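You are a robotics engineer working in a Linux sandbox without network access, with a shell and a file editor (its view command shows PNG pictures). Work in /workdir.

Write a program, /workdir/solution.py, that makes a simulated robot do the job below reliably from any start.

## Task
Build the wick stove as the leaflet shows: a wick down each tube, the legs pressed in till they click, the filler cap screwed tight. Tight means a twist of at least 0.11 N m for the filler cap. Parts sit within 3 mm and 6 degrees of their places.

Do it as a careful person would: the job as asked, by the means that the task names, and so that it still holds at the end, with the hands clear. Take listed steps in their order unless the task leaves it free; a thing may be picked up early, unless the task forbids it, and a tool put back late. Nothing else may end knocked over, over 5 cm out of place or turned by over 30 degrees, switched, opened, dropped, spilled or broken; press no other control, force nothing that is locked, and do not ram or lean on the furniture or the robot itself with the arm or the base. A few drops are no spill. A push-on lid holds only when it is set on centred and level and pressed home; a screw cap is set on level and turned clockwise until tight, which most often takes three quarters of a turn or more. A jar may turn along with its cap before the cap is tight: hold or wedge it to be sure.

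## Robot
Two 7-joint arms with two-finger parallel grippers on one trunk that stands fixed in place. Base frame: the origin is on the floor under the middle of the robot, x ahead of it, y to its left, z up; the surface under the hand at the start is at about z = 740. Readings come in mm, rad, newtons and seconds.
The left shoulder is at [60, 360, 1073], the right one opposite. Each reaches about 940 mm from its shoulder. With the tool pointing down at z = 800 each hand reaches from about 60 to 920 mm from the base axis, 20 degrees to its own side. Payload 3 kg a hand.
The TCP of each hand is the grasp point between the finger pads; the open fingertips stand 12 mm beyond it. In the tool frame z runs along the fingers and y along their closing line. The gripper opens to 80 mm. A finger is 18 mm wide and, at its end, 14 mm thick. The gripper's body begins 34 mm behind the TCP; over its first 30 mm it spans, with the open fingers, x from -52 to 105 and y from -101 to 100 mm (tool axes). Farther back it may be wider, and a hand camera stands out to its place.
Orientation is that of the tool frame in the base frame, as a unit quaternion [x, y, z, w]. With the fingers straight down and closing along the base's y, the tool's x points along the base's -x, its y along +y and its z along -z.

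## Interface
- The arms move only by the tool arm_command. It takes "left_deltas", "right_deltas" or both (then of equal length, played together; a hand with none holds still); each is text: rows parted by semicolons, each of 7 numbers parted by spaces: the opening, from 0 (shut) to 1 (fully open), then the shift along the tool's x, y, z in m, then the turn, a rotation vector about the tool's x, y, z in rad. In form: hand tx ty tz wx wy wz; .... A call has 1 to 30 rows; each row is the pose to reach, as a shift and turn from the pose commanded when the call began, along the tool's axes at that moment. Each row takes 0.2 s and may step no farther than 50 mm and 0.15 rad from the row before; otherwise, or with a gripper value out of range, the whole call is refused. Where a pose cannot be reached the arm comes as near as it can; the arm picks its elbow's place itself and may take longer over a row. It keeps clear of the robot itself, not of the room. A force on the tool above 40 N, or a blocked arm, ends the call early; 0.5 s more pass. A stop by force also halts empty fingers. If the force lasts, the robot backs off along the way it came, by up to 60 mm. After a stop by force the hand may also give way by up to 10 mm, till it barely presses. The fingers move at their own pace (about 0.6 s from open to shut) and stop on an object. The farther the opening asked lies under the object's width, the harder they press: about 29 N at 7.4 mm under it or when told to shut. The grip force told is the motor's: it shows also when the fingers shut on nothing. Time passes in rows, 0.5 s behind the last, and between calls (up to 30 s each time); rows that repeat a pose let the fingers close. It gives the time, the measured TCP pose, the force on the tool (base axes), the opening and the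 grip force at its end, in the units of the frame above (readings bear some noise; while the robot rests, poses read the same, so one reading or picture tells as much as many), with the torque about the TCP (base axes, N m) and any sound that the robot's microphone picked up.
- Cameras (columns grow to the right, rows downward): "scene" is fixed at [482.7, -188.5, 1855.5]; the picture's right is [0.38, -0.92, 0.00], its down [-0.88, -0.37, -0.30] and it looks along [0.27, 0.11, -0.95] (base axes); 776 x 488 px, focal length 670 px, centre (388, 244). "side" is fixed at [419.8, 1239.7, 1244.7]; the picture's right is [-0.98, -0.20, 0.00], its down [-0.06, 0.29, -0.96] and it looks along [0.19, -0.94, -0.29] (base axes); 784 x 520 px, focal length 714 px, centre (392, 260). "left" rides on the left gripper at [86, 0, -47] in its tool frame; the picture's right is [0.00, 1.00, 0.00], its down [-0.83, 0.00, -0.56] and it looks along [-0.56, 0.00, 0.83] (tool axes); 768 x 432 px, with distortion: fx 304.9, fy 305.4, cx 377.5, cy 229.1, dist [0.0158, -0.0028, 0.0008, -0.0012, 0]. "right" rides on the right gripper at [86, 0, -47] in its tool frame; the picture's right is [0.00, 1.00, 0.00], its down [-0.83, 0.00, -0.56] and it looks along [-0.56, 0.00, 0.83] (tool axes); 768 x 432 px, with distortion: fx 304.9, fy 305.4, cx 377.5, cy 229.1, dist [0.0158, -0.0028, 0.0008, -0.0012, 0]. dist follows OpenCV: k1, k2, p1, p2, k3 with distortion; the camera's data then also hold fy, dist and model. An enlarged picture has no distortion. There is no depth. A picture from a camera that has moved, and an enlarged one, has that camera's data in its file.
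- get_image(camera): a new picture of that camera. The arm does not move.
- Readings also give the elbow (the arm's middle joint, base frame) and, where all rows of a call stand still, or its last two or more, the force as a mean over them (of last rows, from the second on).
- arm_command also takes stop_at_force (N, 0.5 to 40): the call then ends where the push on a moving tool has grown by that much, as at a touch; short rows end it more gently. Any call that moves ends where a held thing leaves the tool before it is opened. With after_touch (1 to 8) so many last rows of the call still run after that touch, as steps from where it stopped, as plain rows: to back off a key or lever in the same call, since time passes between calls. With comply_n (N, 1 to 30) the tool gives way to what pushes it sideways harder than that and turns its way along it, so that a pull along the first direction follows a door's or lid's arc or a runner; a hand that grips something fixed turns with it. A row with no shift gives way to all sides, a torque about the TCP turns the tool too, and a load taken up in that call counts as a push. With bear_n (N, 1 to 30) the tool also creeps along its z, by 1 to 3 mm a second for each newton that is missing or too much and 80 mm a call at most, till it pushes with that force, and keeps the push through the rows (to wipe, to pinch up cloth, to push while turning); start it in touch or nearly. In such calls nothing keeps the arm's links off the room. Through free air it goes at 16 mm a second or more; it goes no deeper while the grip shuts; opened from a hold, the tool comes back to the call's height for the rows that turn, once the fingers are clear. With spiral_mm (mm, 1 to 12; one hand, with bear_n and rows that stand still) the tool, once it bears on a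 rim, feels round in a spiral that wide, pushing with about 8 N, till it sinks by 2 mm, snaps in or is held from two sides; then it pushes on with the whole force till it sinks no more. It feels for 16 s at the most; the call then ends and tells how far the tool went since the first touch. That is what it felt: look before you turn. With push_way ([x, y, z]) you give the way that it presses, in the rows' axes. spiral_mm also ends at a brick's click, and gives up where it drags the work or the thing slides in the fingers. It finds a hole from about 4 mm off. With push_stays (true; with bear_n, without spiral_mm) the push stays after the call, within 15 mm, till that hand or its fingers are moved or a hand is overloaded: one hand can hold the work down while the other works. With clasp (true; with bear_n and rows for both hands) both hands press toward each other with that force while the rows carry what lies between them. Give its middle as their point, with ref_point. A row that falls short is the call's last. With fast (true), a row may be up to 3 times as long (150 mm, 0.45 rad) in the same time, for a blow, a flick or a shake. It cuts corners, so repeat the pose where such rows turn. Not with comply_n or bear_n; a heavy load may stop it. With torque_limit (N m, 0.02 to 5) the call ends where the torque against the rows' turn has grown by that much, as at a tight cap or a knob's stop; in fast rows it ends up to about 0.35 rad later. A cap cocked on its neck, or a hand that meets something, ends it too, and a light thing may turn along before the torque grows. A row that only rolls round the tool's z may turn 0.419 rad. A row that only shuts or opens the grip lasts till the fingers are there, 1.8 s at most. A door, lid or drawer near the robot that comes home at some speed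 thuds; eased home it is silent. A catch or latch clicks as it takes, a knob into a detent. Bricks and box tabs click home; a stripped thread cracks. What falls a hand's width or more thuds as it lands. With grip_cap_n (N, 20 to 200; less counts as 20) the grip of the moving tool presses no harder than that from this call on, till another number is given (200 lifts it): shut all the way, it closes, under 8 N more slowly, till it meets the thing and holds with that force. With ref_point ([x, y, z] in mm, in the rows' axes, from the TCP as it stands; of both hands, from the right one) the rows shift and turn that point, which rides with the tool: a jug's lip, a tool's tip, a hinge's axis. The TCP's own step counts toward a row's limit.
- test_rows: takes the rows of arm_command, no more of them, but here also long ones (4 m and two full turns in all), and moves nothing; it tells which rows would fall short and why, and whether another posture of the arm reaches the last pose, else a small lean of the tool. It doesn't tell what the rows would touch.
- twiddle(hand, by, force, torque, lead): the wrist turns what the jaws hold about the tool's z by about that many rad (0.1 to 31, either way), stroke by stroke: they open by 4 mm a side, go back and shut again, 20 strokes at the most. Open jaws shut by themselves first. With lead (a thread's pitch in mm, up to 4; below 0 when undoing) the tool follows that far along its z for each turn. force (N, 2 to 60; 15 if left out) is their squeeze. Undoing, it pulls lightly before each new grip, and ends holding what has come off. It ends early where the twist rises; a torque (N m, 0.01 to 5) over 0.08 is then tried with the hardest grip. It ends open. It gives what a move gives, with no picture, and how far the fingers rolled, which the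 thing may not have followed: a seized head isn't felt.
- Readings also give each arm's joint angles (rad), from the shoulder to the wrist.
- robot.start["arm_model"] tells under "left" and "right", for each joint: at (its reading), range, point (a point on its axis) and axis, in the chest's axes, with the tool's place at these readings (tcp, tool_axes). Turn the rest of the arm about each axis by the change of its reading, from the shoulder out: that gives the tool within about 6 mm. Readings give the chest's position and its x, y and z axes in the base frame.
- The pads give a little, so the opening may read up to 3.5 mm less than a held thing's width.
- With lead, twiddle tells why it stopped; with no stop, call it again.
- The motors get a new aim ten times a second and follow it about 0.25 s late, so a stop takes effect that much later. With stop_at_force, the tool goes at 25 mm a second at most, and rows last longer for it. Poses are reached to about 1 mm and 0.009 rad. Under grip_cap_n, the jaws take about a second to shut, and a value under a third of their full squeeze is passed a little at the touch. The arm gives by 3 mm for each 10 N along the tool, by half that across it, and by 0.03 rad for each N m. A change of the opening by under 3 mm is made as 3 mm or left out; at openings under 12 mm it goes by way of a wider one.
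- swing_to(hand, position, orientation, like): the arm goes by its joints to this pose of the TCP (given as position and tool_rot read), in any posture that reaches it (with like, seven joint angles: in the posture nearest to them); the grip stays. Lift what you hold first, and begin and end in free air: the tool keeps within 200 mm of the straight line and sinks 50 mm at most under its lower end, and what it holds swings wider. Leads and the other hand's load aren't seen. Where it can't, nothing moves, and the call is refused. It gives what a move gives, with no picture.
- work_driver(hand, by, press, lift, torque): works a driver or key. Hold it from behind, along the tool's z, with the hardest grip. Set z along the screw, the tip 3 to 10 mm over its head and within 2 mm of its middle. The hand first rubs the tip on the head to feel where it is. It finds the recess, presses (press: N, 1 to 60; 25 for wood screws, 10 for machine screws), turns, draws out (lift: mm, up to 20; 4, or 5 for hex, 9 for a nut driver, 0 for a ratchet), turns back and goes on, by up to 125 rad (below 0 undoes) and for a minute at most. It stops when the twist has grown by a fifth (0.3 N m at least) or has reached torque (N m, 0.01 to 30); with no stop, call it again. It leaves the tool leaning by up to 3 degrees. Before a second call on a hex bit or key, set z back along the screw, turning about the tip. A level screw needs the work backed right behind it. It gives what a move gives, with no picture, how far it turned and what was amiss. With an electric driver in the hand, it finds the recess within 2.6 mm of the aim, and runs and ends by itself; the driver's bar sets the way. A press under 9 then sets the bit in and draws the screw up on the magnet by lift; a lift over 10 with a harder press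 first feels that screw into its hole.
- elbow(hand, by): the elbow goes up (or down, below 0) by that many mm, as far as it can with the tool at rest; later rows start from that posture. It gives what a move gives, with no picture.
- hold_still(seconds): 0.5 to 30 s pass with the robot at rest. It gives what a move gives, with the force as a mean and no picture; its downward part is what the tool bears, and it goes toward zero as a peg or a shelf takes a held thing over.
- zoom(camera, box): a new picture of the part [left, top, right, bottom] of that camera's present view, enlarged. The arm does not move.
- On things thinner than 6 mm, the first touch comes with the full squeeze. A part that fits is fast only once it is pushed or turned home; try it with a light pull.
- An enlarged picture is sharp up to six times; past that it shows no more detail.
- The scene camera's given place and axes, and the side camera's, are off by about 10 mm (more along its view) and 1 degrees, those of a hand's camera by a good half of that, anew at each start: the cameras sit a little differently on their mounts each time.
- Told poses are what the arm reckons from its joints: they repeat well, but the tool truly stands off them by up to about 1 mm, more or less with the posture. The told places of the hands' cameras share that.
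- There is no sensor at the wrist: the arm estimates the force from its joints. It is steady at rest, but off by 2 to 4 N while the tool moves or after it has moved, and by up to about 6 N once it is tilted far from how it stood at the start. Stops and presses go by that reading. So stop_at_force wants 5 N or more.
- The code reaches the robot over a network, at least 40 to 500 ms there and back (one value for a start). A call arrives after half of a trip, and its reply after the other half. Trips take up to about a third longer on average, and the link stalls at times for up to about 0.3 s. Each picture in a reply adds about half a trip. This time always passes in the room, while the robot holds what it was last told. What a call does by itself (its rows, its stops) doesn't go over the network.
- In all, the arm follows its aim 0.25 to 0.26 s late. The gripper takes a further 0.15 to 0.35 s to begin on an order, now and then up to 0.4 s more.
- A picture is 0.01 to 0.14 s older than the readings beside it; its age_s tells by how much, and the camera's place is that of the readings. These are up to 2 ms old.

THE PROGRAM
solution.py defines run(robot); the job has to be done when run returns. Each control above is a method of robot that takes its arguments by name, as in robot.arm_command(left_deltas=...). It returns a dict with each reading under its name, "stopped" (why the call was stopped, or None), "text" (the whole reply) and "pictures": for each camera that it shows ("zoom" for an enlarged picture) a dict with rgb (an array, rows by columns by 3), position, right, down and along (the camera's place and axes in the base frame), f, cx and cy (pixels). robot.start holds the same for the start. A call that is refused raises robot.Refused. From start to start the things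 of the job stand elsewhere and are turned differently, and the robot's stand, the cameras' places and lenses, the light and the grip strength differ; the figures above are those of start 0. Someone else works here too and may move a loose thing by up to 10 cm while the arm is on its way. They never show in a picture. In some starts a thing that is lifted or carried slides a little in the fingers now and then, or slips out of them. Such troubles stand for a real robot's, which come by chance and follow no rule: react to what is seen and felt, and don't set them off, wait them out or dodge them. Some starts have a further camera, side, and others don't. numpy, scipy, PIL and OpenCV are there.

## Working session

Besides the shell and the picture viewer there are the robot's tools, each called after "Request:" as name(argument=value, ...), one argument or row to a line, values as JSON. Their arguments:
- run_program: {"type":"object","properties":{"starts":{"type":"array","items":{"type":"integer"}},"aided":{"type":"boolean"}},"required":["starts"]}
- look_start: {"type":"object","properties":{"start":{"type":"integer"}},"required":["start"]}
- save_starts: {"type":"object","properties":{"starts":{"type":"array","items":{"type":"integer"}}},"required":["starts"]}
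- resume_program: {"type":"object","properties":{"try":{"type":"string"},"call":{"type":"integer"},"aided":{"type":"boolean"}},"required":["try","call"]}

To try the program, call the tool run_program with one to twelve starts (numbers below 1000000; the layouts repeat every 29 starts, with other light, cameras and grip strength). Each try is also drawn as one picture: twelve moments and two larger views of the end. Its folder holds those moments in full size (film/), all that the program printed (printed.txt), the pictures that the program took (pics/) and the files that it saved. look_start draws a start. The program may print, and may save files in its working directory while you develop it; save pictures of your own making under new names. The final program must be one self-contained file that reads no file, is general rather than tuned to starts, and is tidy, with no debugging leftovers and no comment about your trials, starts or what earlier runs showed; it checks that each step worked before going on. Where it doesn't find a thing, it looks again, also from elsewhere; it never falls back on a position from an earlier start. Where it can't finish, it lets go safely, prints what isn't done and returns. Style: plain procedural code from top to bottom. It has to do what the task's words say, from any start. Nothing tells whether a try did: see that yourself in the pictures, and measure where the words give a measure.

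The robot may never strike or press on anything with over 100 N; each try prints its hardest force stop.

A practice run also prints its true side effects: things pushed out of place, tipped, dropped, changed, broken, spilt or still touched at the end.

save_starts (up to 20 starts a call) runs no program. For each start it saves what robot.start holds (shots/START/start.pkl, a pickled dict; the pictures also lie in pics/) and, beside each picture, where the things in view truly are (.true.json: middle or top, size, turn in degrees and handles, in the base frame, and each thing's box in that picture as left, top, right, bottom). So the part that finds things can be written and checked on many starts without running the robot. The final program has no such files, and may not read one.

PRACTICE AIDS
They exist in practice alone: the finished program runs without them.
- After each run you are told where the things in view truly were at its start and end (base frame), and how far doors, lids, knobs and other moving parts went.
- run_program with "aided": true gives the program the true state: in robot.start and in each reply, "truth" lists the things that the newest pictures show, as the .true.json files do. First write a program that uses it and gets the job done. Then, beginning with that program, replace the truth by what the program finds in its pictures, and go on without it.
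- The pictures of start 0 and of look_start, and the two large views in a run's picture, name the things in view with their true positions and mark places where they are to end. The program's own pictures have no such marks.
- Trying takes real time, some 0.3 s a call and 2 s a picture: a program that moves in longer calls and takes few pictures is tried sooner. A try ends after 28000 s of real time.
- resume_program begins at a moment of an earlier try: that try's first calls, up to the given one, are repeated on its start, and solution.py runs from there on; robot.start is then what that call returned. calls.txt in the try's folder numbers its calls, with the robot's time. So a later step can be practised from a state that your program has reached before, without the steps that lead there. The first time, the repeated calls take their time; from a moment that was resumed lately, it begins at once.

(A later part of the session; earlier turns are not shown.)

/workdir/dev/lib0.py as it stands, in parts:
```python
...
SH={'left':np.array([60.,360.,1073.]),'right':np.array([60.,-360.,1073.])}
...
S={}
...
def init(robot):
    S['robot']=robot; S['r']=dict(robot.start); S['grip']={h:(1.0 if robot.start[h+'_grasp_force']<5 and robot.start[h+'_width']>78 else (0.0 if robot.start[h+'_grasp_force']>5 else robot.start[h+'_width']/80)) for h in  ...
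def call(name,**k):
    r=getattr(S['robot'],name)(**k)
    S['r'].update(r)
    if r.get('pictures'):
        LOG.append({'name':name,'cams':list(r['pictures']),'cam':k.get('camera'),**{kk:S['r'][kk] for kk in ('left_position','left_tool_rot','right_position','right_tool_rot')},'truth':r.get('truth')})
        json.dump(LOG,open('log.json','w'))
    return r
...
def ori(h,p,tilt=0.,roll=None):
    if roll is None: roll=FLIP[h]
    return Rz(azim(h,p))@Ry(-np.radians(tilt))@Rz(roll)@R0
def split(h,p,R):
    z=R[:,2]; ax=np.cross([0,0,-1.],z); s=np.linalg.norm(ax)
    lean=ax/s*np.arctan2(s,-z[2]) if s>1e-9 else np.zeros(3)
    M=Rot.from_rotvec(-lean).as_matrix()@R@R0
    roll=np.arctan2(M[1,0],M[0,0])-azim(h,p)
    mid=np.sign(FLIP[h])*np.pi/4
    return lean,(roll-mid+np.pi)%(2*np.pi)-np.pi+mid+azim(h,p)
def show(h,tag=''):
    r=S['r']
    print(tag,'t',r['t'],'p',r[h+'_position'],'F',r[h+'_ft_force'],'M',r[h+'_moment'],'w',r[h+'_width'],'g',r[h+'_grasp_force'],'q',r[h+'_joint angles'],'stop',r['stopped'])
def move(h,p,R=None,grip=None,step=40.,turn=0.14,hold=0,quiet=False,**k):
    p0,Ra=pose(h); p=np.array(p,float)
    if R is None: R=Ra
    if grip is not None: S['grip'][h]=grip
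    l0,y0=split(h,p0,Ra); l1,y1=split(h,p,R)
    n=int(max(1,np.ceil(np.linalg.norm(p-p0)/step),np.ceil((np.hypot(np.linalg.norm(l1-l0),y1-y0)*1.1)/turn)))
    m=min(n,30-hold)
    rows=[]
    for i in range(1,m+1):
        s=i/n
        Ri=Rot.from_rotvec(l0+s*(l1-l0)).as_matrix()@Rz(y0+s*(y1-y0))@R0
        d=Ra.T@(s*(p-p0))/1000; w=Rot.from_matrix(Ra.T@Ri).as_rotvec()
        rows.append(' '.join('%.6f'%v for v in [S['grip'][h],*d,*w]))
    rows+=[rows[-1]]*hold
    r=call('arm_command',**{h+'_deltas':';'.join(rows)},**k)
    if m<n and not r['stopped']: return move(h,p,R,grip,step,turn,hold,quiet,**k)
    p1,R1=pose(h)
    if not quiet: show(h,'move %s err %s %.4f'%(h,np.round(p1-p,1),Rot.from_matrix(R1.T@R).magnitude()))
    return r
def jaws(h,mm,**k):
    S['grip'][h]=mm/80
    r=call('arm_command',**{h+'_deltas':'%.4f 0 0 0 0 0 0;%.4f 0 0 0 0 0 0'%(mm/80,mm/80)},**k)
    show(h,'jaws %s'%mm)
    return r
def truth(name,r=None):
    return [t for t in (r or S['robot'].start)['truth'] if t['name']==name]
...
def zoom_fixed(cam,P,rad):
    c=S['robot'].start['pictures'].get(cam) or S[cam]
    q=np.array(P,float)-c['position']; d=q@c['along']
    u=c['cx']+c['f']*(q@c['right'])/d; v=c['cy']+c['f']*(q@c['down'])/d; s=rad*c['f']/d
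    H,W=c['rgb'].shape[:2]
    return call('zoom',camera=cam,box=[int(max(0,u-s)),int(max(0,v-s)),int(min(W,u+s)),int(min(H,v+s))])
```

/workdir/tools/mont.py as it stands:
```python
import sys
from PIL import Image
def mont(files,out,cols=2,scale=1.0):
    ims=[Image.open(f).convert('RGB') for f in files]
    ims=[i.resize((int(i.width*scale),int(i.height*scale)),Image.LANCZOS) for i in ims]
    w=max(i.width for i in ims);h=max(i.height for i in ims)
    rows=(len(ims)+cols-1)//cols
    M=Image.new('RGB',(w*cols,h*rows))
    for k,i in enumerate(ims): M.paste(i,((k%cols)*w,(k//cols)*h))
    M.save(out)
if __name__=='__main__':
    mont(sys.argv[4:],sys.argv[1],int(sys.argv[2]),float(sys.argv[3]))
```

Request:
run_program(
  starts=[0],
  aided=true,
)

```text
start 0: the program ran to its end; ended at 113 s after 61 calls; force stops 0; side effects: none; picture: runs/004_start0/film.png
truly, at the start (base frame, mm): stove tank middle [806.0, -32.0, 792.0], turned 89.0 degrees; cotton wick middle [576.0, 244.0, 777.0], turned -85.0 degrees; cotton wick middle [616.0, 247.0, 777.0], turned -85.0 degrees; cotton wick middle [580.0, 204.0, 777.0], turned -85.0 degrees; cotton wick middle [619.0, 208.0, 777.0], turned -85.0 degrees; cotton wick middle [583.0, 164.0, 777.0], turned -85.0 degrees; cotton wick middle [623.0, 168.0, 777.0], turned -85.0 degrees; small burner sleeve middle [826.0, 436.0, 776.0], turned 176.0 degrees; large burner sleeve middle [790.0, 237.0, 775.0], turned 21.0 degrees; pan ring middle [828.0, -352.0, 755.0], turned -169.0 degrees; filler cap middle [581.0, 3.0, 751.0], turned 15.0 degrees; stove leg middle [610.0, -65.0, 811.0], turned -97.0 degrees; stove leg middle [605.0, -110.0, 811.0], turned -97.0 degrees; stove leg middle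 [599.0, -154.0, 811.0], turned -97.0 degrees; wick block middle [599.0, 206.0, 753.0], turned -85.0 degrees; leg block middle [605.0, -110.0, 755.0], turned -97.0 degrees
truly, at the end (base frame, mm): stove tank middle [741.0, 0.0, 792.0], turned -69.0 degrees; cotton wick middle [576.0, 244.0, 777.0], turned -85.0 degrees; cotton wick middle [616.0, 247.0, 777.0], turned -85.0 degrees; cotton wick middle [580.0, 204.0, 777.0], turned -85.0 degrees; cotton wick middle [619.0, 208.0, 777.0], turned -85.0 degrees; cotton wick middle [583.0, 164.0, 777.0], turned -85.0 degrees; cotton wick middle [623.0, 168.0, 777.0], turned -85.0 degrees; small burner sleeve middle [826.0, 436.0, 776.0], turned 176.0 degrees; large burner sleeve middle [845.0, 191.0, 775.0], turned 22.0 degrees; pan ring middle [830.0, -353.0, 755.0], turned -169.0 degrees; filler cap middle [581.0, 3.0, 751.0], turned 15.0 degrees; stove leg middle [600.0, -64.0, 811.0], turned -92.0 degrees; stove leg middle [598.0, -109.0, 811.0], turned -92.0 degrees; stove leg middle [597.0, -154.0, 811.0], turned -92.0 degrees; wick block middle [599.0, 206.0, 753.0], turned -85.0 degrees; leaflet middle [1093.0, -240.0, 873.0], turned -95.0 degrees
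0.2] 0.0006 t 77.0 p [785.8, -389.0, 765.8] F [-2.4, -1.7, 2.2] M [0.13, 0.17, 0.0] w 5.0 g 29.4 q [-0.457, 1.08, 0.567, 1.349, -0.651, 0.901, -3.581] stop None
jaws 30 t 78.4 p [786.0, -388.7, 765.0] F [-1.4, -0.8, 1.6] M [0.13, 0.04, 0.0] w 29.9 g 0.0 q [-0.457, 1.082, 0.565, 1.347, -0.651, 0.899, -3.581] stop None
move right err [-0.5 -1.1  0.1] 0.0006 t 80.2 p [785.2, -389.8, 966.1] F [-1.4, -0.6, 1.1] M [0.07, 0.07, -0.21] w 29.9 g 0.0 q [-0.552, 0.791, 0.728, 1.363, -0.536, 1.187, -3.63] stop None
   TRUTH pan ring [830.0, -353.0, 755.0] -169.0 0 [740.0, 771.0]
move left err [ 0.4 -0.1 -0.1] 0.0042 t 86.7 p [600.4, 299.9, 999.9] F [-1.1, -1.5, -1.1] M [0.24, -0.24, -0.05] w 31.7 g 0.1 q [0.415, -0.051, -0.305, 2.496, 0.03, 0.258, -3.229] stop None
move left err [-0.4 -0.8  1.1] 0.0010 t 88.8 p [798.8, 290.9, 861.1] F [-1.0, -1.2, -0.5] M [0.03, -0.07, -0.15] w 31.7 g 0.0 q [0.112, 0.714, -0.012, 1.744, 0.14, 0.251, -3.332] stop None
move left err [-0.1  0.3 -1.1] 0.0034 t 91.8 p [799.1, 292.0, 798.9] F [0.7, -2.0, -0.4] M [0.21, -0.07, -0.04] w 31.7 g 0.1 q [0.086, 0.846, 0.016, 1.698, 0.12, 0.162, -3.328] stop None
jaws 0 t 93.3 p [799.1, 292.1, 798.9] F [0.8, -2.0, -0.4] M [0.21, -0.05, -0.06] w 0.0 g 22.6 q [0.086, 0.846, 0.016, 1.698, 0.12, 0.162, -3.328] stop None
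move left err [-0.4  0.4 -0.9] 0.0067 t 95.1 p [798.8, 292.1, 899.1] F [0.0, -1.6, -2.5] M [0.15, -0.1, -0.06] w 0.0 g 22.5 q [0.073, 0.639, 0.021, 1.761, 0.077, 0.309, -3.293] stop None
   TRUTH large burner sleeve [845.0, 191.0, 775.0] 22.0 0 [740.0, 810.0]
 t 106.4 p [798.8, 292.2, 899.5] F [0.3, -1.1, -1.0] M [0.11, 0.03, -0.01] w 0.0 g 22.4 q [0.073, 0.639, 0.023, 1.761, 0.077, 0.307, -3.295] stop None
   TRUTH large burner sleeve [845.0, 191.0, 775.0] 22.0 0 [740.0, 810.0]
move left err [ 0.6 -0.1  0.9] 0.0031 t 107.8 p [799.8, 291.6, 810.9] F [0.5, -1.9, 0.7] M [0.18, -0.07, -0.24] w 0.0 g 22.8 q [0.059, 0.822, 0.038, 1.705, 0.049, 0.182, -3.272] stop None
move left err [-0.  -0.  -0.8] 0.0043 t 109.1 p [799.2, 291.7, 799.2] F [0.5, -0.7, -0.2] M [0.1, -0.13, -0.24] w 0.0 g 23.0 q [0.058, 0.846, 0.04, 1.698, 0.045, 0.168, -3.271] stop None
jaws 30 t 110.6 p [799.3, 291.7, 799.3] F [0.9, -0.9, -0.9] M [0.11, -0.17, -0.25] w 29.9 g 0.0 q [0.058, 0.845, 0.04, 1.698, 0.045, 0.168, -3.271] stop None
move left err [-0.8 -0.  -0.3] 0.0016 t 112.5 p [798.4, 291.7, 999.7] F [-0.2, -1.4, 0.1] M [0.28, -0.2, -0.23] w 29.9 g 0.0 q [0.086, 0.476, 0.005, 1.74, 0.061, 0.492, -3.264] stop None
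```

```bash
cd /workdir; d=$(ls -d runs/* | tail -1); ls $d/pics/*.png | xargs -n1 basename | tr '\n' ' '; sed 's/ q \[[^]]*\]//' $d/printed.txt | head -42
```

```text
000_left.png 000_right.png 000_scene.png 000_side.png 008_zoom.png 010_side.png 013_side.png 021_zoom.png 024_side.png 026_side.png 029_side.png 031_side.png 040_zoom.png 045_side.png 047_side.png 048_zoom.png 051_side.png 052_right.png 058_side.png 066_side.png 067_zoom.png 068_left.png 071_side.png move right err [ 0.2  0.3 -0.1] 0.0055 t 6.5 p [650.2, -199.7, 999.9] F [-1.7, 0.0, 1.9] M [-0.02, 0.18, -0.04] w 64.1 g 0.1 stop None
move right err [ 0.1 -1.   0.5] 0.0040 t 8.5 p [806.1, -33.0, 881.5] F [-1.2, -0.4, 2.6] M [0.0, 0.0, -0.07] w 64.1 g 0.1 stop None
move right err [-0.3  0.5 -0.7] 0.0069 t 10.4 p [805.7, -31.5, 850.3] F [-1.0, -1.3, 1.9] M [0.17, 0.15, 0.11] w 64.1 g 0.1 stop None
move right err [ 0.  -0.6  0.7] 0.0018 t 11.2 p [806.0, -32.6, 851.7] F [-0.6, -0.8, 2.0] M [0.08, 0.09, 0.05] w 64.1 g 0.1 stop None
jaws 0 t 13.2 p [805.7, -32.1, 851.3] F [-1.2, -1.2, 2.1] M [0.33, 0.09, 0.27] w 47.5 g 29.0 stop None
move right err [ 0.7  0.  -0.9] 0.0023 t 15.8 p [761.7, -32.0, 850.1] F [0.2, -0.5, 1.5] M [-0.11, 0.18, -0.12] w 47.5 g 29.2 stop None
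   TRUTH stove tank [766.0, -30.0, 792.0] 88.0 0 [740.0, 844.0]
move right err [-0.2  0.5 -0.7] 0.0043 t 19.2 p [735.8, -1.5, 850.3] F [-2.1, 0.5, -1.7] M [0.1, 0.1, 0.02] w 47.5 g 28.4 stop None
   TRUTH stove tank [741.0, 1.0, 792.0] 87.0 0 [740.0, 844.0]
jaws 64 t 22.0 p [736.1, -1.7, 850.2] F [-1.4, -0.2, 4.3] M [0.02, 0.12, 0.04] w 63.7 g 0.1 stop None
move right err [-1.   0.5  0.5] 0.0017 t 22.8 p [735.0, -1.5, 881.5] F [-0.5, -0.4, 1.6] M [0.1, 0.1, -0.05] w 63.7 g 0.1 stop None
move right err [0.5 0.  1.9] 0.0047 t 24.1 p [741.5, 1.0, 880.4] F [-1.4, 1.1, 1.2] M [0.04, -0.03, -0.15] w 63.7 g 0.1 stop None
move right err [ 0.  -0.3 -0.8] 0.0022 t 26.0 p [741.0, 0.7, 847.7] F [-4.3, -0.6, 5.7] M [-0.21, 0.09, 0.16] w 63.7 g 0.1 stop None
move right err [-0.2 -0.4 -0.8] 0.0030 t 26.8 p [740.8, 0.6, 847.7] F [-2.0, 0.3, 0.8] M [0.04, 0.24, 0.26] w 63.7 g 0.1 stop None
jaws 0 t 29.5 p [740.6, 1.2, 847.6] F [-2.3, 0.6, 0.7] M [0.09, 0.14, 0.11] w 47.2 g 29.2 stop None
move right err [ 0.2  0.1 -0.9] 0.0030 t 32.3 p [741.2, 1.1, 847.6] F [-1.2, 1.3, -3.8] M [0.06, 0.28, -0.17] w 47.5 g 29.4 stop None
   TRUTH stove tank [742.0, 1.0, 792.0] 35.0 0 [740.0, 844.0]
move right err [ 0.5 -0.1 -0.9] 0.0028 t 35.2 p [741.5, 0.9, 847.6] F [-1.3, 0.7, -4.8] M [0.09, -0.01, 0.05] w 47.2 g 28.3 stop None
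   TRUTH stove tank [741.0, 0.0, 792.0] -16.0 0 [740.0, 844.0]
move right err [-0.3 -0.6  0.9] 0.0048 t 38.0 p [740.7, 0.4, 849.4] F [-1.4, -1.0, -4.8] M [0.1, 0.1, -0.08] w 47.2 g 28.7 stop None
   TRUTH stove tank [740.0, 0.0, 794.0] -69.0 0 [741.0, 846.0]
move right err [-0.2  0.8  2.1] 0.0020 t 39.8 p [740.8, 1.8, 860.6] F [-1.3, 0.3, -7.2] M [0.07, 0.02, -0.21] w 47.2 g 28.1 stop None
   TRUTH stove tank [740.0, 1.0, 805.0] -69.0 0 [752.0, 857.0]
move right err [ 0.5 -0.1  0.3] 0.0000 t 41.8 p [741.5, 0.9, 848.8] F [-0.8, 0.4, -7.1] M [0.28, 0.1, 0.01] w 47.2 g 28.9 stop None
jaws 64 t 44.0 p [741.4, 0.9, 847.8] F [-0.3, -0.6, 1.5] M [0.13, 0.24, 0.05] w 64.1 g 0.1 stop None
move right err [ 0.4 -0.1  5. ] 0.0045 t 45.2 p [741.4, 0.9, 847.5] F [-0.1, -0.8, 8.7] M [0.17, 0.39, 0.06] w 64.1 g 0.0 stop None
move right err [-1.   0.9 -4.7] 0.0045 t 46.6 p [740.0, 1.9, 993.8] F [-1.2, 1.4, 0.9] M [-0.12, 0.18, -0.15] w 64.1 g 0.1 stop None
move right err [ 0.7 -0.5  1.3] 0.0060 t 52.3 p [786.4, -389.2, 997.3] F [-1.4, -0.6, 1.5] M [0.18, 0.18, -0.04] w 32.0 g 0.1 stop None
move right err [0.2 0.9 0.1] 0.0028 t 53.9 p [785.9, -387.8, 806.1] F [-1.8, 0.0, 2.5] M [-0.05, 0.1, -0.02] w 32.0 g 0.0 stop None
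zoom [227, 134, 530, 432] 1.47 times; it has an f, cx and cy of its own
move right err [-0.5  0.6 -0.1] 0.0049 t 56.3 p [785.2, -388.1, 765.9] F [-1.4, 0.7, 2.0] M [0.29, 0.08, 0.07] w 32.0 g 0.1 stop None
jaws 0 t 58.0 p [785.2, -388.2, 766.0] F [-1.4, 1.2, 2.1] M [0.34, -0.13, 0.17] w 5.0 g 29.2 stop None
move right err [-0.1 -0.3 -0.1] 0.0021 t 59.2 p [785.6, -389.0, 775.9] F [-1.2, 0.8, 0.1] M [-0.03, 0.12, -0.17] w 5.0 g 29.1 stop None
   TRUTH pan ring [829.0, -353.0, 765.0] -169.0 0 [750.0, 781.0]
move right err [-0.4 -0.3 -0.8] 0.0021 t 61.8 p [785.3, -389.0, 935.2] F [-1.2, 0.3, -1.0] M [-0.02, 0.14, -0.16] w 5.0 g 29.1 stop None
   TRUTH pan ring [829.0, -353.0, 925.0] -169.0 0 [909.0, 941.0]
 t 72.9 p [785.2, -388.7, 935.4] F [-1.2, 0.1, -0.7] M [0.05, 0.21, -0.23] w 5.0 g 29.3 stop None
   TRUTH pan ring [829.0, -353.0, 925.0] -169.0 0 [909.0, 941.0]
move right err [0.8 0.2 1. ] 0.0034 t 74.8 p [786.5, -388.5, 797.0] F [-1.2, -0.1, -0.5] M [0.02, 0.25, -0.01] w 5.0 g 28.9 stop None
move right err [ 0.1 -0.3 -0.2] 0.0006 t 77.0 p [785.8, -389.0, 765.8] F [-2.4, -1.7, 2.2] M [0.13, 0.17, 0.0] w 5.0 g 29.4 stop None
jaws 30 t 78.4 p [786.0, -388.7, 765.0] F [-1.4, -0.8, 1.6] M [0.13, 0.04, 0.0] w 29.9 g 0.0 stop None
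move right err [-0.5 -1.1  0.1] 0.0006 t 80.2 p [785.2, -389.8, 966.1] F [-1.4, -0.6, 1.1] M [0.07, 0.07, -0.21] w 29.9 g 0.0 stop None
```

```bash
cd /workdir/runs/004_start0/pics; M=/workdir/tools/mont.py; python3 $M /workdir/tmp/a.png 3 0.75 008_zoom.png 021_zoom.png 040_zoom.png 048_zoom.png 052_right.png 068_left.png; python3 - <<'E'
import json
for l in json.load(open('../log.json')):
    print(l['cam'],l['left_position'],l['right_position'],[t['centre'] for t in l['truth'] or [] if 'large' in t['name']],[t for t in l['truth'] or [] if 'leaf' in t['name']])
E
```

```text
side [516.4, 160.0, 1039.8] [805.7, -32.1, 851.3] [[790.0, 237.0, 775.0]] []
side [516.5, 160.1, 1039.7] [761.7, -32.0, 850.1] [[790.0, 237.0, 775.0]] []
side [516.6, 160.0, 1039.7] [735.8, -1.5, 850.3] [[790.0, 237.0, 775.0]] []
side [516.5, 160.1, 1039.8] [740.6, 1.2, 847.6] [[790.0, 237.0, 775.0]] []
side [516.6, 160.1, 1039.7] [741.2, 1.1, 847.6] [[790.0, 237.0, 775.0]] []
side [516.7, 160.0, 1039.6] [741.5, 0.9, 847.6] [[790.0, 237.0, 775.0]] []
side [516.7, 160.0, 1039.6] [740.7, 0.4, 849.4] [[790.0, 237.0, 775.0]] []
side [516.6, 160.0, 1039.7] [740.8, 1.8, 860.6] [[790.0, 237.0, 775.0]] []
right [516.1, 160.0, 1040.0] [785.9, -387.8, 806.1] [[790.0, 237.0, 775.0]] [{'name': 'leaflet', 'centre': [1093.0, -240.0, 873.0], 'size': [420.0, 193.0, 265.0], 'yaw': -95.0, 'tilt': 0, 'foot_top_z': [740.0, 1005.0]}]
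side [516.3, 159.9, 1039.9] [785.6, -389.0, 775.9] [[790.0, 237.0, 775.0]] []
side [516.4, 159.8, 1039.8] [785.3, -389.0, 935.2] [[790.0, 237.0, 775.0]] [{'name': 'leaflet', 'centre': [1093.0, -240.0, 873.0], 'size': [420.0, 193.0, 265.0], 'yaw': -95.0, 'tilt': 0, 'foot_top_z': [740.0, 1005.0]}]
side [516.4, 159.8, 1039.8] [785.3, -389.0, 935.2] [[790.0, 237.0, 775.0]] [{'name': 'leaflet', 'centre': [1093.0, -240.0, 873.0], 'size': [420.0, 193.0, 265.0], 'yaw': -95.0, 'tilt': 0, 'foot_top_z': [740.0, 1005.0]}]
side [516.3, 159.9, 1039.8] [785.2, -388.7, 935.4] [[790.0, 237.0, 775.0]] [{'name': 'leaflet', 'centre': [1093.0, -240.0, 873.0], 'size': [420.0, 193.0, 265.0], 'yaw': -95.0, 'tilt': 0, 'foot_top_z': [740.0, 1005.0]}]
right [516.3, 159.9, 1039.8] [785.2, -388.7, 935.4] [[790.0, 237.0, 775.0]] [{'name': 'leaflet', 'centre': [1093.0, -240.0, 873.0], 'size': [420.0, 193.0, 265.0], 'yaw': -95.0, 'tilt': 0, 'foot_top_z': [740.0, 1005.0]}]
side [516.4, 159.8, 1039.8] [785.2, -389.8, 966.1] [[790.0, 237.0, 775.0]] [{'name': 'leaflet', 'centre': [1093.0, -240.0, 873.0], 'size': [420.0, 193.0, 265.0], 'yaw': -95.0, 'tilt': 0, 'foot_top_z': [740.0, 1005.0]}]
side [798.8, 292.1, 899.1] [785.3, -389.1, 966.2] [[845.0, 191.0, 775.0]] [{'name': 'leaflet', 'centre': [1093.0, -240.0, 873.0], 'size': [420.0, 193.0, 265.0], 'yaw': -95.0, 'tilt': 0, 'foot_top_z': [740.0, 1005.0]}]
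side [798.8, 292.1, 899.1] [785.3, -389.1, 966.2] [[845.0, 191.0, 775.0]] [{'name': 'leaflet', 'centre': [1093.0, -240.0, 873.0], 'size': [420.0, 193.0, 265.0], 'yaw': -95.0, 'tilt': 0, 'foot_top_z': [740.0, 1005.0]}]
left [798.8, 292.1, 899.1] [785.3, -389.1, 966.2] [[845.0, 191.0, 775.0]] [{'name': 'leaflet', 'centre': [1093.0, -240.0, 873.0], 'size': [420.0, 193.0, 265.0], 'yaw': -95.0, 'tilt': 0, 'foot_top_z': [740.0, 1005.0]}]
side [798.8, 292.2, 899.5] [785.2, -389.2, 966.4] [[845.0, 191.0, 775.0]] [{'name': 'leaflet', 'centre': [1093.0, -240.0, 873.0], 'size': [420.0, 193.0, 265.0], 'yaw': -95.0, 'tilt': 0, 'foot_top_z': [740.0, 1005.0]}]
```

View /workdir/tmp/a.png

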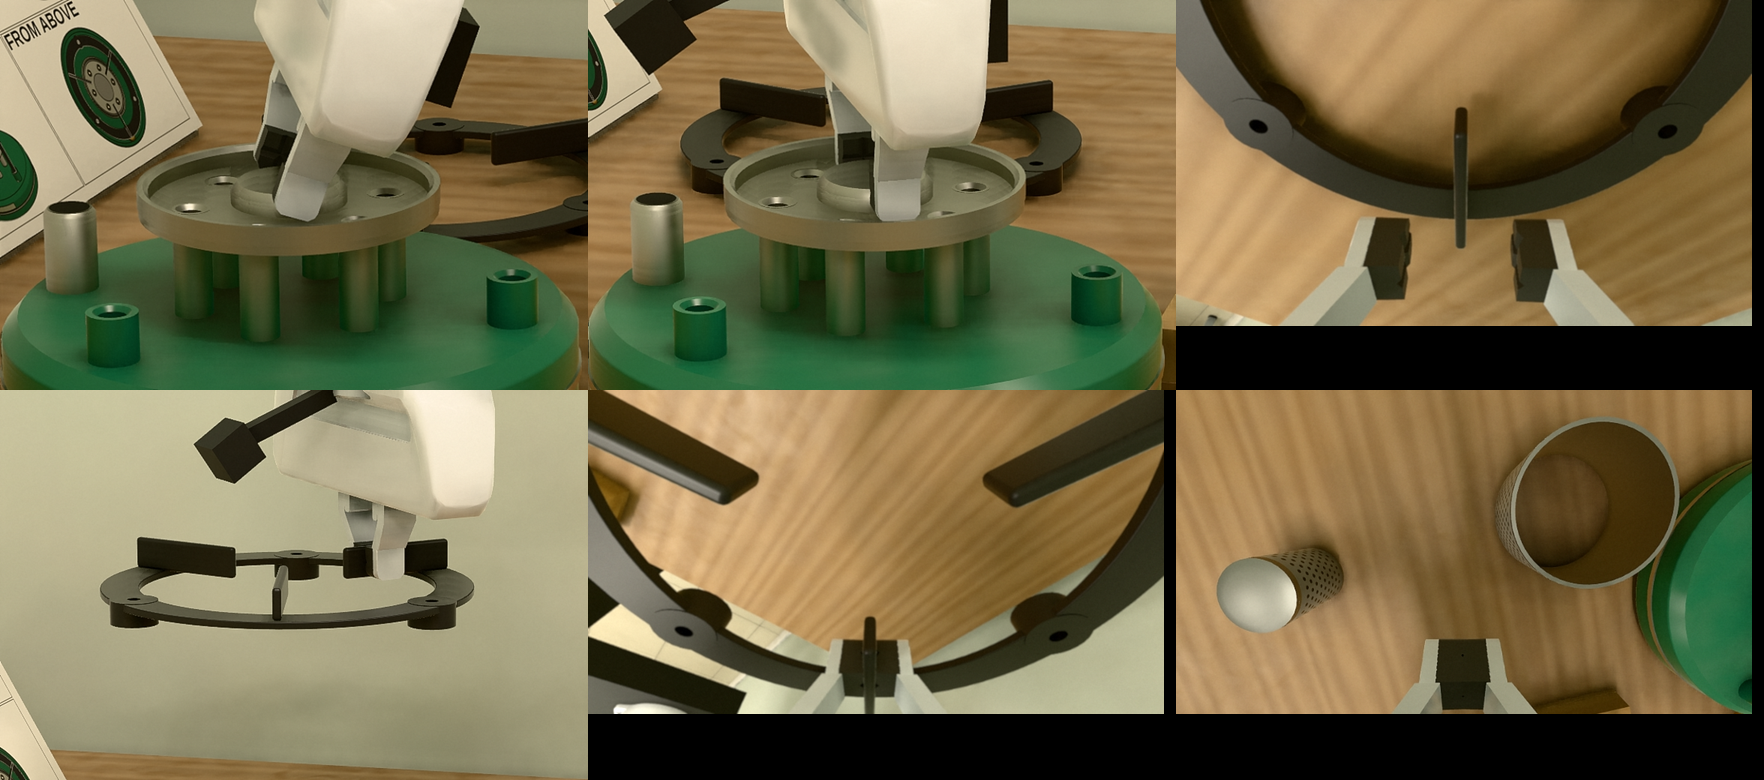

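```bash
cd /workdir; python3 - <<'E'
s=open('dev/lib0.py').read()
s=s.replace("""'g',r[h+'_grasp_force'],'q',r[h+'_joint angles'],'stop',r['stopped'])""","""'g',r[h+'_grasp_force'],r['stopped'] or '',[l for l in r['text'].split('\\n') if not l.startswith(('t:','left_','right_','chest','left joints','right joints'))] or '')""")
s=s.replace("""show(h,'move %s err %s %.4f'%(h,np.round(p1-p,1),Rot.from_matrix(R1.T@R).magnitude()))""","""show(h,'mv e%s'%(np.round(p1-p,1)))""")
s+='''
def tr(name,cam='side',quiet=False):
    r=call('get_image',camera=cam)
    for t in truth(name,r):
        if not quiet: print('   TRUTH',t['name'],t['centre'],t['yaw'],t['tilt'],t['foot_top_z'],{k:v for k,v in t.items() if k not in ('name','centre','yaw','tilt','foot_top_z','size')} or '')
    return truth(name,r)
def U(a): return np.array([np.cos(a),np.sin(a),0])
def at(p,z): return np.array([p[0],p[1],z],float)
def go(h,p,R=None,**k): return move(h,p,R,quiet=True,**k)
'''
open('dev/lib0.py','w').write(s)
E
cat > dev/e3.py <<'E'
def run(robot):
    init(robot)
    T=at(truth('stove tank')[0]['centre'],850.5)
    h='right'
    R=ori(h,T,10)
    go('left',[500,420,1050])
    go(h,at(T,950),R,grip=64/80)
    T=at(tr('stove tank')[0]['centre'],850.5)
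    go(h,T+[0,0,30],R); go(h,T,R,step=10,stop_at_force=8)
    jaws(h,0)
    T2=at([680,0],850.5)
    move(h,T2,R,step=8); jaws(h,64); go(h,at(T2,960),R)
    t=tr('stove tank')[0]; T=at(t['centre'],0); a=np.radians(t['yaw']-90)
    C=at(truth('filler cap')[0]['centre'],757)
    R=ori(h,C,0,np.pi-.2)
    go(h,at(C,960),R,grip=.65)
    C=at(tr('filler cap',h)[0]['centre'],757)
    go(h,at(C,790),R); move(h,C,R,step=10,stop_at_force=8); jaws(h,0); go(h,at(C,960),R)
    tr('filler cap',h)
    N=T+100*U(a); R=ori(h,N,0,np.pi)
    go(h,at(N,960),R); go(h,at(N,860),R); move(h,at(N,850),R); call('get_image',camera=h)
    move(h,at(N,815),R,step=1.5,stop_at_force=6); tr('filler cap'); zoom_fixed('side',at(N,820),50)
    print('CALLS')
    for i in range(12):
        r=call('arm_command',right_deltas='0 0 0 0 0 0 .14;0 0 0 0 0 0 .28;0 0 0 0 0 0 .42;0 0 0 0 0 0 .42;0 0 0 0 0 0 .42;0 0 0 0 0 0 .42',bear_n=6); show(h,'turn %d'%i)
        if i%2: tr('filler cap'); print(truth('stove tank',S['r'])[0]['yaw'])
    jaws(h,50); go(h,at(N,900)); zoom_fixed('side',at(N,820),50)
E
cat dev/lib0.py dev/e3.py > solution.py
```

```text
(no output)
```

Request:
run_program(
  starts=[10],
  aided=true,
)

```text
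start 10: the program ran to its end; ended at 64 s after 45 calls; force stops 0; side effects: none; picture: runs/005_start10/film.png
truly, at the start (base frame, mm): stove tank middle [771.0, 2.0, 792.0], turned -79.0 degrees; cotton wick middle [701.0, 284.0, 777.0], turned -93.0 degrees; cotton wick middle [740.0, 282.0, 777.0], turned -93.0 degrees; cotton wick middle [699.0, 244.0, 777.0], turned -93.0 degrees; cotton wick middle [738.0, 242.0, 777.0], turned -93.0 degrees; cotton wick middle [697.0, 204.0, 777.0], turned -93.0 degrees; cotton wick middle [737.0, 202.0, 777.0], turned -93.0 degrees; small burner sleeve middle [656.0, 371.0, 776.0], turned -80.0 degrees; large burner sleeve middle [917.0, 240.0, 775.0], turned 99.0 degrees; pan ring middle [877.0, -316.0, 755.0], turned 89.0 degrees; filler cap middle [683.0, -252.0, 751.0], turned -81.0 degrees; stove leg middle [604.0, -198.0, 811.0], turned -90.0 degrees; stove leg middle [604.0, -243.0, 811.0], turned -90.0 degrees; stove leg middle [604.0, -288.0, 811.0], turned -90.0 degrees; leg block middle [604.0, -243.0, 755.0], turned -90.0 degrees; wick block middle [719.0, 243.0, 753.0], turned -93.0 degrees
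truly, at the end (base frame, mm): stove tank middle [690.0, -4.0, 792.0], turned -79.0 degrees; cotton wick middle [701.0, 284.0, 777.0], turned -93.0 degrees; cotton wick middle [740.0, 282.0, 777.0], turned -93.0 degrees; cotton wick middle [699.0, 244.0, 777.0], turned -93.0 degrees; cotton wick middle [738.0, 242.0, 777.0], turned -93.0 degrees; cotton wick middle [697.0, 204.0, 777.0], turned -93.0 degrees; cotton wick middle [737.0, 202.0, 777.0], turned -93.0 degrees; small burner sleeve middle [656.0, 371.0, 776.0], turned -80.0 degrees; large burner sleeve middle [917.0, 240.0, 775.0], turned 99.0 degrees; pan ring middle [877.0, -316.0, 755.0], turned 89.0 degrees; filler cap middle [595.0, -23.0, 826.0], turned 28.0 degrees; stove leg middle [604.0, -198.0, 811.0], turned -90.0 degrees; stove leg middle [604.0, -243.0, 811.0], turned -90.0 degrees; stove leg middle [604.0, -288.0, 811.0], turned -90.0 degrees; leg block middle [604.0, -243.0, 755.0], turned -90.0 degrees; wick block middle [719.0, 243.0, 753.0], turned -93.0 degrees
 1.1, 1.6] M [-0.08, -0.11, 0.05] w 52.2 g 0.0  
jaws 0 t 27.9 p [682.3, -252.0, 756.0] F [-1.2, 0.9, 1.6] M [-0.06, -0.09, 0.04] w 31.0 g 22.9  
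   TRUTH filler cap [683.0, -251.0, 955.0] -81.0 1 [944.0, 967.0] 
mv e[-0.1 -0.4 -0.3] t 34.2 p [587.8, -26.0, 849.7] F [-0.5, 2.3, 1.5] M [-0.16, 0.1, 0.03] w 31.0 g 23.3  
mv e[ 0.   0.1 18.3] t 37.8 p [587.9, -25.5, 833.3] F [0.2, 0.9, 3.0] M [0.03, 0.17, 0.12] w 31.0 g 23.0 stopped in row 13 (right hand): the force on the tool changed by as much as was asked; the commanded pose now lies on the row's line, as far along as the tool got ["stopped in row 13 (right hand): the force on the tool changed by as much as was asked; the commanded pose now lies on the row's line, as far along as the tool got"]
   TRUTH filler cap [589.0, -24.0, 828.0] -46.0 0 [817.0, 840.0] 
CALLS
turn 0 t 39.9 p [587.8, -25.0, 833.1] F [-2.1, 1.6, 4.5] M [0.07, 0.04, -0.02] w 31.0 g 23.1  
turn 1 t 41.7 p [587.8, -24.3, 832.9] F [-2.6, 3.4, 5.0] M [-0.19, 0.04, 0.02] w 31.0 g 22.9  
   TRUTH filler cap [589.0, -24.0, 828.0] -94.0 0 [817.0, 839.0] 
-74.0
turn 2 t 43.9 p [588.0, -23.9, 832.7] F [-3.6, 2.5, 5.2] M [-0.1, -0.07, 0.02] w 31.0 g 23.3  
turn 3 t 45.7 p [588.5, -23.8, 832.5] F [-0.6, 4.0, 5.7] M [-0.18, 0.06, -0.04] w 31.0 g 23.3  
   TRUTH filler cap [589.0, -25.0, 828.0] -142.0 0 [817.0, 839.0] 
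-74.0
turn 4 t 47.7 p [588.9, -24.0, 832.3] F [-1.7, 3.4, 4.1] M [-0.06, -0.13, -0.05] w 31.0 g 22.8  
turn 5 t 49.5 p [588.9, -24.3, 832.1] F [-1.2, 3.3, 5.1] M [-0.09, -0.07, 0.03] w 31.0 g 23.4  
   TRUTH filler cap [588.0, -26.0, 827.0] 172.0 0 [816.0, 838.0] 
-76.0
turn 6 t 51.5 p [589.4, -24.7, 831.9] F [2.5, 2.0, 6.9] M [-0.18, 0.03, 0.11] w 31.0 g 23.0  
turn 7 t 53.3 p [590.0, -25.4, 831.7] F [1.9, 0.8, 5.7] M [-0.14, 0.09, 0.02] w 30.8 g 23.3  
   TRUTH filler cap [588.0, -26.0, 827.0] 124.0 0 [816.0, 838.0] 
-76.0
turn 8 t 55.3 p [589.9, -26.1, 831.5] F [-0.9, -1.2, 7.5] M [0.04, 0.02, 0.1] w 30.8 g 23.2  
turn 9 t 57.1 p [589.7, -26.7, 831.4] F [0.2, -1.8, 5.6] M [-0.21, -0.01, 0.1] w 30.8 g 22.9  
   TRUTH filler cap [588.0, -26.0, 827.0] 75.0 0 [815.0, 838.0] 
-76.0
turn 10 t 59.1 p [588.6, -25.5, 831.2] F [-3.5, -0.9, 6.2] M [-0.11, -0.46, 0.38] w 30.8 g 22.9  
turn 11 t 60.9 p [588.2, -24.1, 831.5] F [-1.5, 4.8, 5.5] M [-0.11, -0.12, 0.03] w 30.8 g 23.0  
   TRUTH filler cap [588.0, -25.0, 826.0] 28.0 0 [815.0, 837.0] 
-79.0
jaws 50 t 63.0 p [587.5, -23.9, 832.6] F [-3.9, 0.4, 4.0] M [0.02, -0.09, 0.02] w 49.0 g 0.1
```

```bash
cd /workdir; d=$(ls -d runs/* | tail -1); ls $d/pics/*.png | xargs -n1 basename | tr '\n' ' '; head -20 $d/printed.txt; cat $d/calls.txt | tr '\n' ';'
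```

```text
000_left.png 000_right.png 000_scene.png 000_side.png 004_side.png 012_side.png 015_right.png 021_right.png 026_right.png 028_side.png 029_zoom.png 033_side.png 037_side.png 040_side.png 044_side.png 048_side.png 051_side.png 055_zoom.png    TRUTH stove tank [771.0, 2.0, 792.0] -79.0 0 [740.0, 844.0] 
jaws 0 t 13.2 p [770.9, 1.8, 849.5] F [-0.1, 0.9, 2.2] M [0.02, 0.06, -0.05] w 47.5 g 22.9  
mv e[ 0.2  0.  -1.5] t 17.0 p [680.2, 0.0, 849.0] F [-0.3, 0.3, -3.1] M [0.1, 0.15, -0.13] w 47.2 g 22.0  
jaws 64 t 19.2 p [680.1, 0.2, 850.5] F [-0.4, 1.5, 0.2] M [-0.06, 0.09, -0.09] w 64.2 g 0.0  
   TRUTH stove tank [684.0, 2.0, 792.0] -74.0 0 [740.0, 844.0] 
   TRUTH filler cap [683.0, -252.0, 751.0] -81.0 0 [740.0, 762.0] 
mv e[-0.8  0.  -1.1] t 26.5 p [682.2, -252.0, 755.9] F [-1.4, 1.1, 1.6] M [-0.08, -0.11, 0.05] w 52.2 g 0.0  
jaws 0 t 27.9 p [682.3, -252.0, 756.0] F [-1.2, 0.9, 1.6] M [-0.06, -0.09, 0.04] w 31.0 g 22.9  
   TRUTH filler cap [683.0, -251.0, 955.0] -81.0 1 [944.0, 967.0] 
mv e[-0.1 -0.4 -0.3] t 34.2 p [587.8, -26.0, 849.7] F [-0.5, 2.3, 1.5] M [-0.16, 0.1, 0.03] w 31.0 g 23.3  
mv e[ 0.   0.1 18.3] t 37.8 p [587.9, -25.5, 833.3] F [0.2, 0.9, 3.0] M [0.03, 0.17, 0.12] w 31.0 g 23.0 stopped in row 13 (right hand): the force on the tool changed by as much as was asked; the commanded pose now lies on the row's line, as far along as the tool got ["stopped in row 13 (right hand): the force on the tool changed by as much as was asked; the commanded pose now lies on the row's line, as far along as the tool got"]
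   TRUTH filler cap [589.0, -24.0, 828.0] -46.0 0 [817.0, 840.0] 
CALLS
turn 0 t 39.9 p [587.8, -25.0, 833.1] F [-2.1, 1.6, 4.5] M [0.07, 0.04, -0.02] w 31.0 g 23.1  
turn 1 t 41.7 p [587.8, -24.3, 832.9] F [-2.6, 3.4, 5.0] M [-0.19, 0.04, 0.02] w 31.0 g 22.9  
   TRUTH filler cap [589.0, -24.0, 828.0] -94.0 0 [817.0, 839.0] 
-74.0
turn 2 t 43.9 p [588.0, -23.9, 832.7] F [-3.6, 2.5, 5.2] M [-0.1, -0.07, 0.02] w 31.0 g 23.3  
turn 3 t 45.7 p [588.5, -23.8, 832.5] F [-0.6, 4.0, 5.7] M [-0.18, 0.06, -0.04] w 31.0 g 23.3  
   TRUTH filler cap [589.0, -25.0, 828.0] -142.0 0 [817.0, 839.0] 
1 1.9 s arm_command;2 8.3 s arm_command;3 8.4 s get_image;4 9.5 s arm_command;5 11.3 s arm_command;6 13.2 s arm_command;7 17.0 s arm_command;8 19.2 s arm_command;9 20.4 s arm_command;10 20.5 s get_image;11 22.7 s arm_command;12 22.8 s get_image;13 24.5 s arm_command;14 26.5 s arm_command;15 27.9 s arm_command;16 29.9 s arm_command;17 30.0 s get_image;18 32.2 s arm_command;19 33.4 s arm_command;20 34.2 s arm_command;21 34.4 s get_image;22 37.8 s arm_command;23 37.9 s get_image;24 38.0 s zoom;25 39.9 s arm_command;26 41.7 s arm_command;27 42.0 s get_image;28 43.9 s arm_command;29 45.7 s arm_command;30 45.8 s get_image;31 47.7 s arm_command;32 49.5 s arm_command;33 49.6 s get_image;34 51.5 s arm_command;35 53.3 s arm_command;36 53.4 s get_image;37 55.3 s arm_command;38 57.1 s arm_command;39 57.2 s get_image;40 59.1 s arm_command;41 60.9 s arm_command;42 61.0 s get_image;43 63.0 s arm_command;44 64.1 s arm_command;45 64.2 s zoom;
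```

```bash
cd /workdir/runs/005_start10/pics; M=/workdir/tools/mont.py; python3 $M /workdir/tmp/a.png 2 0.9 021_right.png 026_right.png 029_zoom.png 055_zoom.png
```

```text
(no output)
```

View /workdir/tmp/a.png

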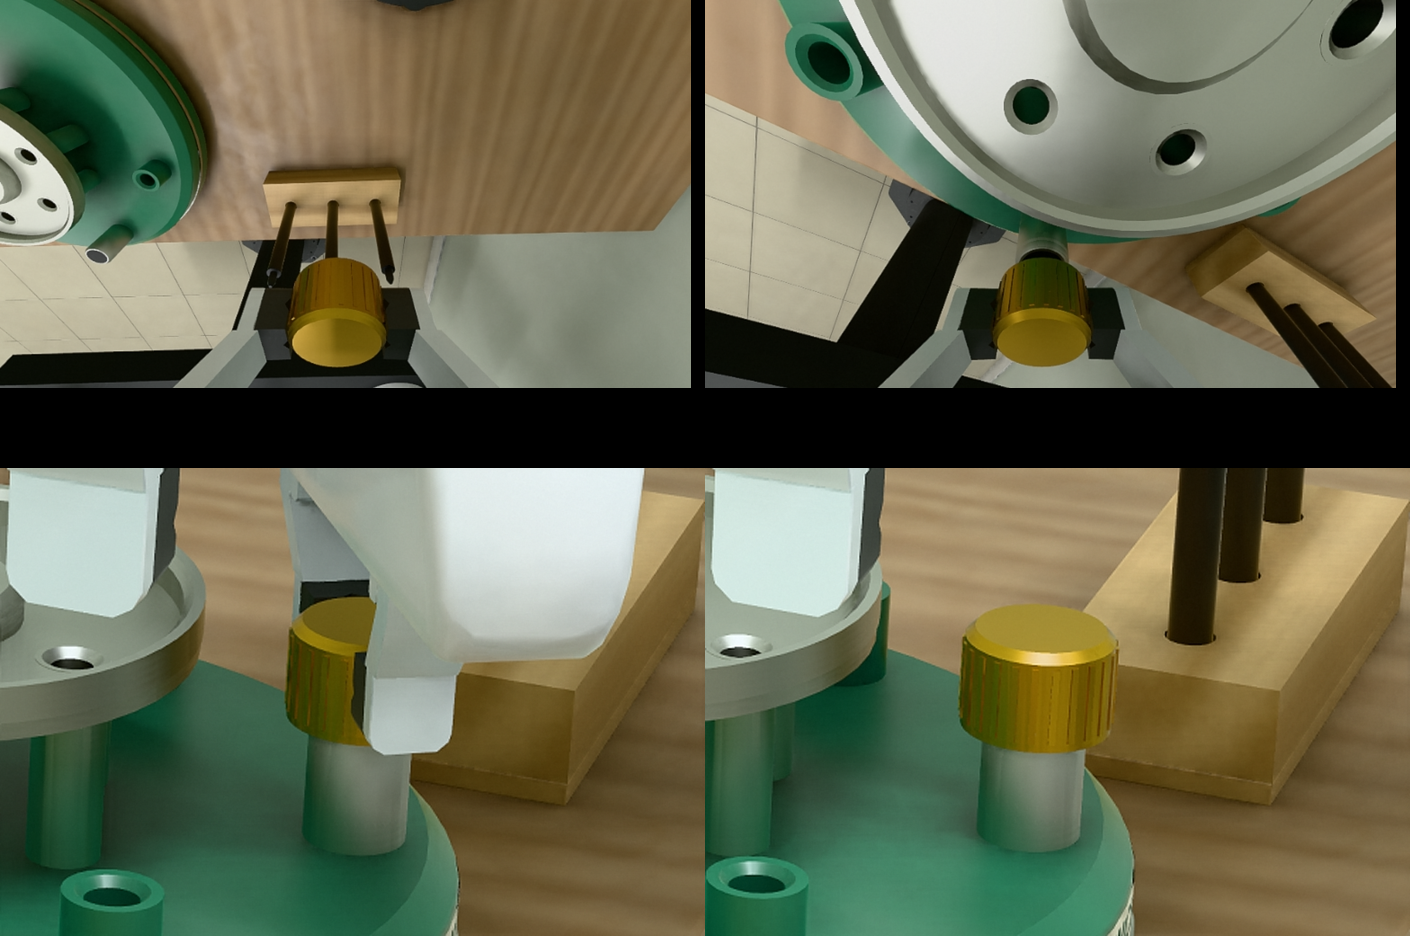

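```bash
cd /workdir; sed -i "s/if not l.startswith(('t:',/if not l.startswith(('stopped','t:',/; s/r\['stopped'\] or '',/(r['stopped'] or '')[:90],/" dev/lib0.py; cat > dev/e4.py <<'E'
def run(robot):
    init(robot)
    S['side']=robot.get_image(camera='side')['pictures']['side']
    call('hold_still',seconds=.5)
    h='right'
    N=at(tr('filler cap')[0]['centre'],838); R=ori(h,N,0,np.pi+.3)
    go(h,at(N,900),R,grip=.5); go(h,at(N,860),R); move(h,N,R,step=5); move(h,N,R); jaws(h,0)
    for i in range(12):
        r=call('arm_command',right_deltas='0 0 0 0 0 0 .14;0 0 0 0 0 0 .28;0 0 0 0 0 0 .42;0 0 0 0 0 0 .42;0 0 0 0 0 0 .42;0 0 0 0 0 0 .42',bear_n=4); show(h,'turn %d'%i)
        tr('filler cap'); print(truth('stove tank',S['r'])[0]['yaw'],truth('stove tank',S['r'])[0]['centre'])
    jaws(h,39); go(h,at(N,900)); zoom_fixed('side',at(N,820),50)
E
python3 - <<'E'
s=open('dev/lib0.py').read()
s=s.replace("""    S['robot']=robot; S['r']=dict(robot.start); S['grip']={h:(1.0 if robot.start[h+'_grasp_force']<5 and robot.start[h+'_width']>78 else (0.0 if robot.start[h+'_grasp_force']>5 else robot.start[h+'_width']/80)) for h in SH}""",
"""    S['robot']=robot; r=S['r']=dict(robot.start if 'left_width' in robot.start else robot.hold_still(seconds=.5))
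    S['grip']={h:(0.0 if r[h+'_grasp_force']>5 else min(1,r[h+'_width']/80)) for h in SH}""")
s=s.replace("S['robot'].start['pictures'].get(cam)","S['robot'].start.get('pictures',{}).get(cam)")
open('dev/lib0.py','w').write(s)
E
cat dev/lib0.py dev/e4.py > solution.py
```

```text
(no output)
```

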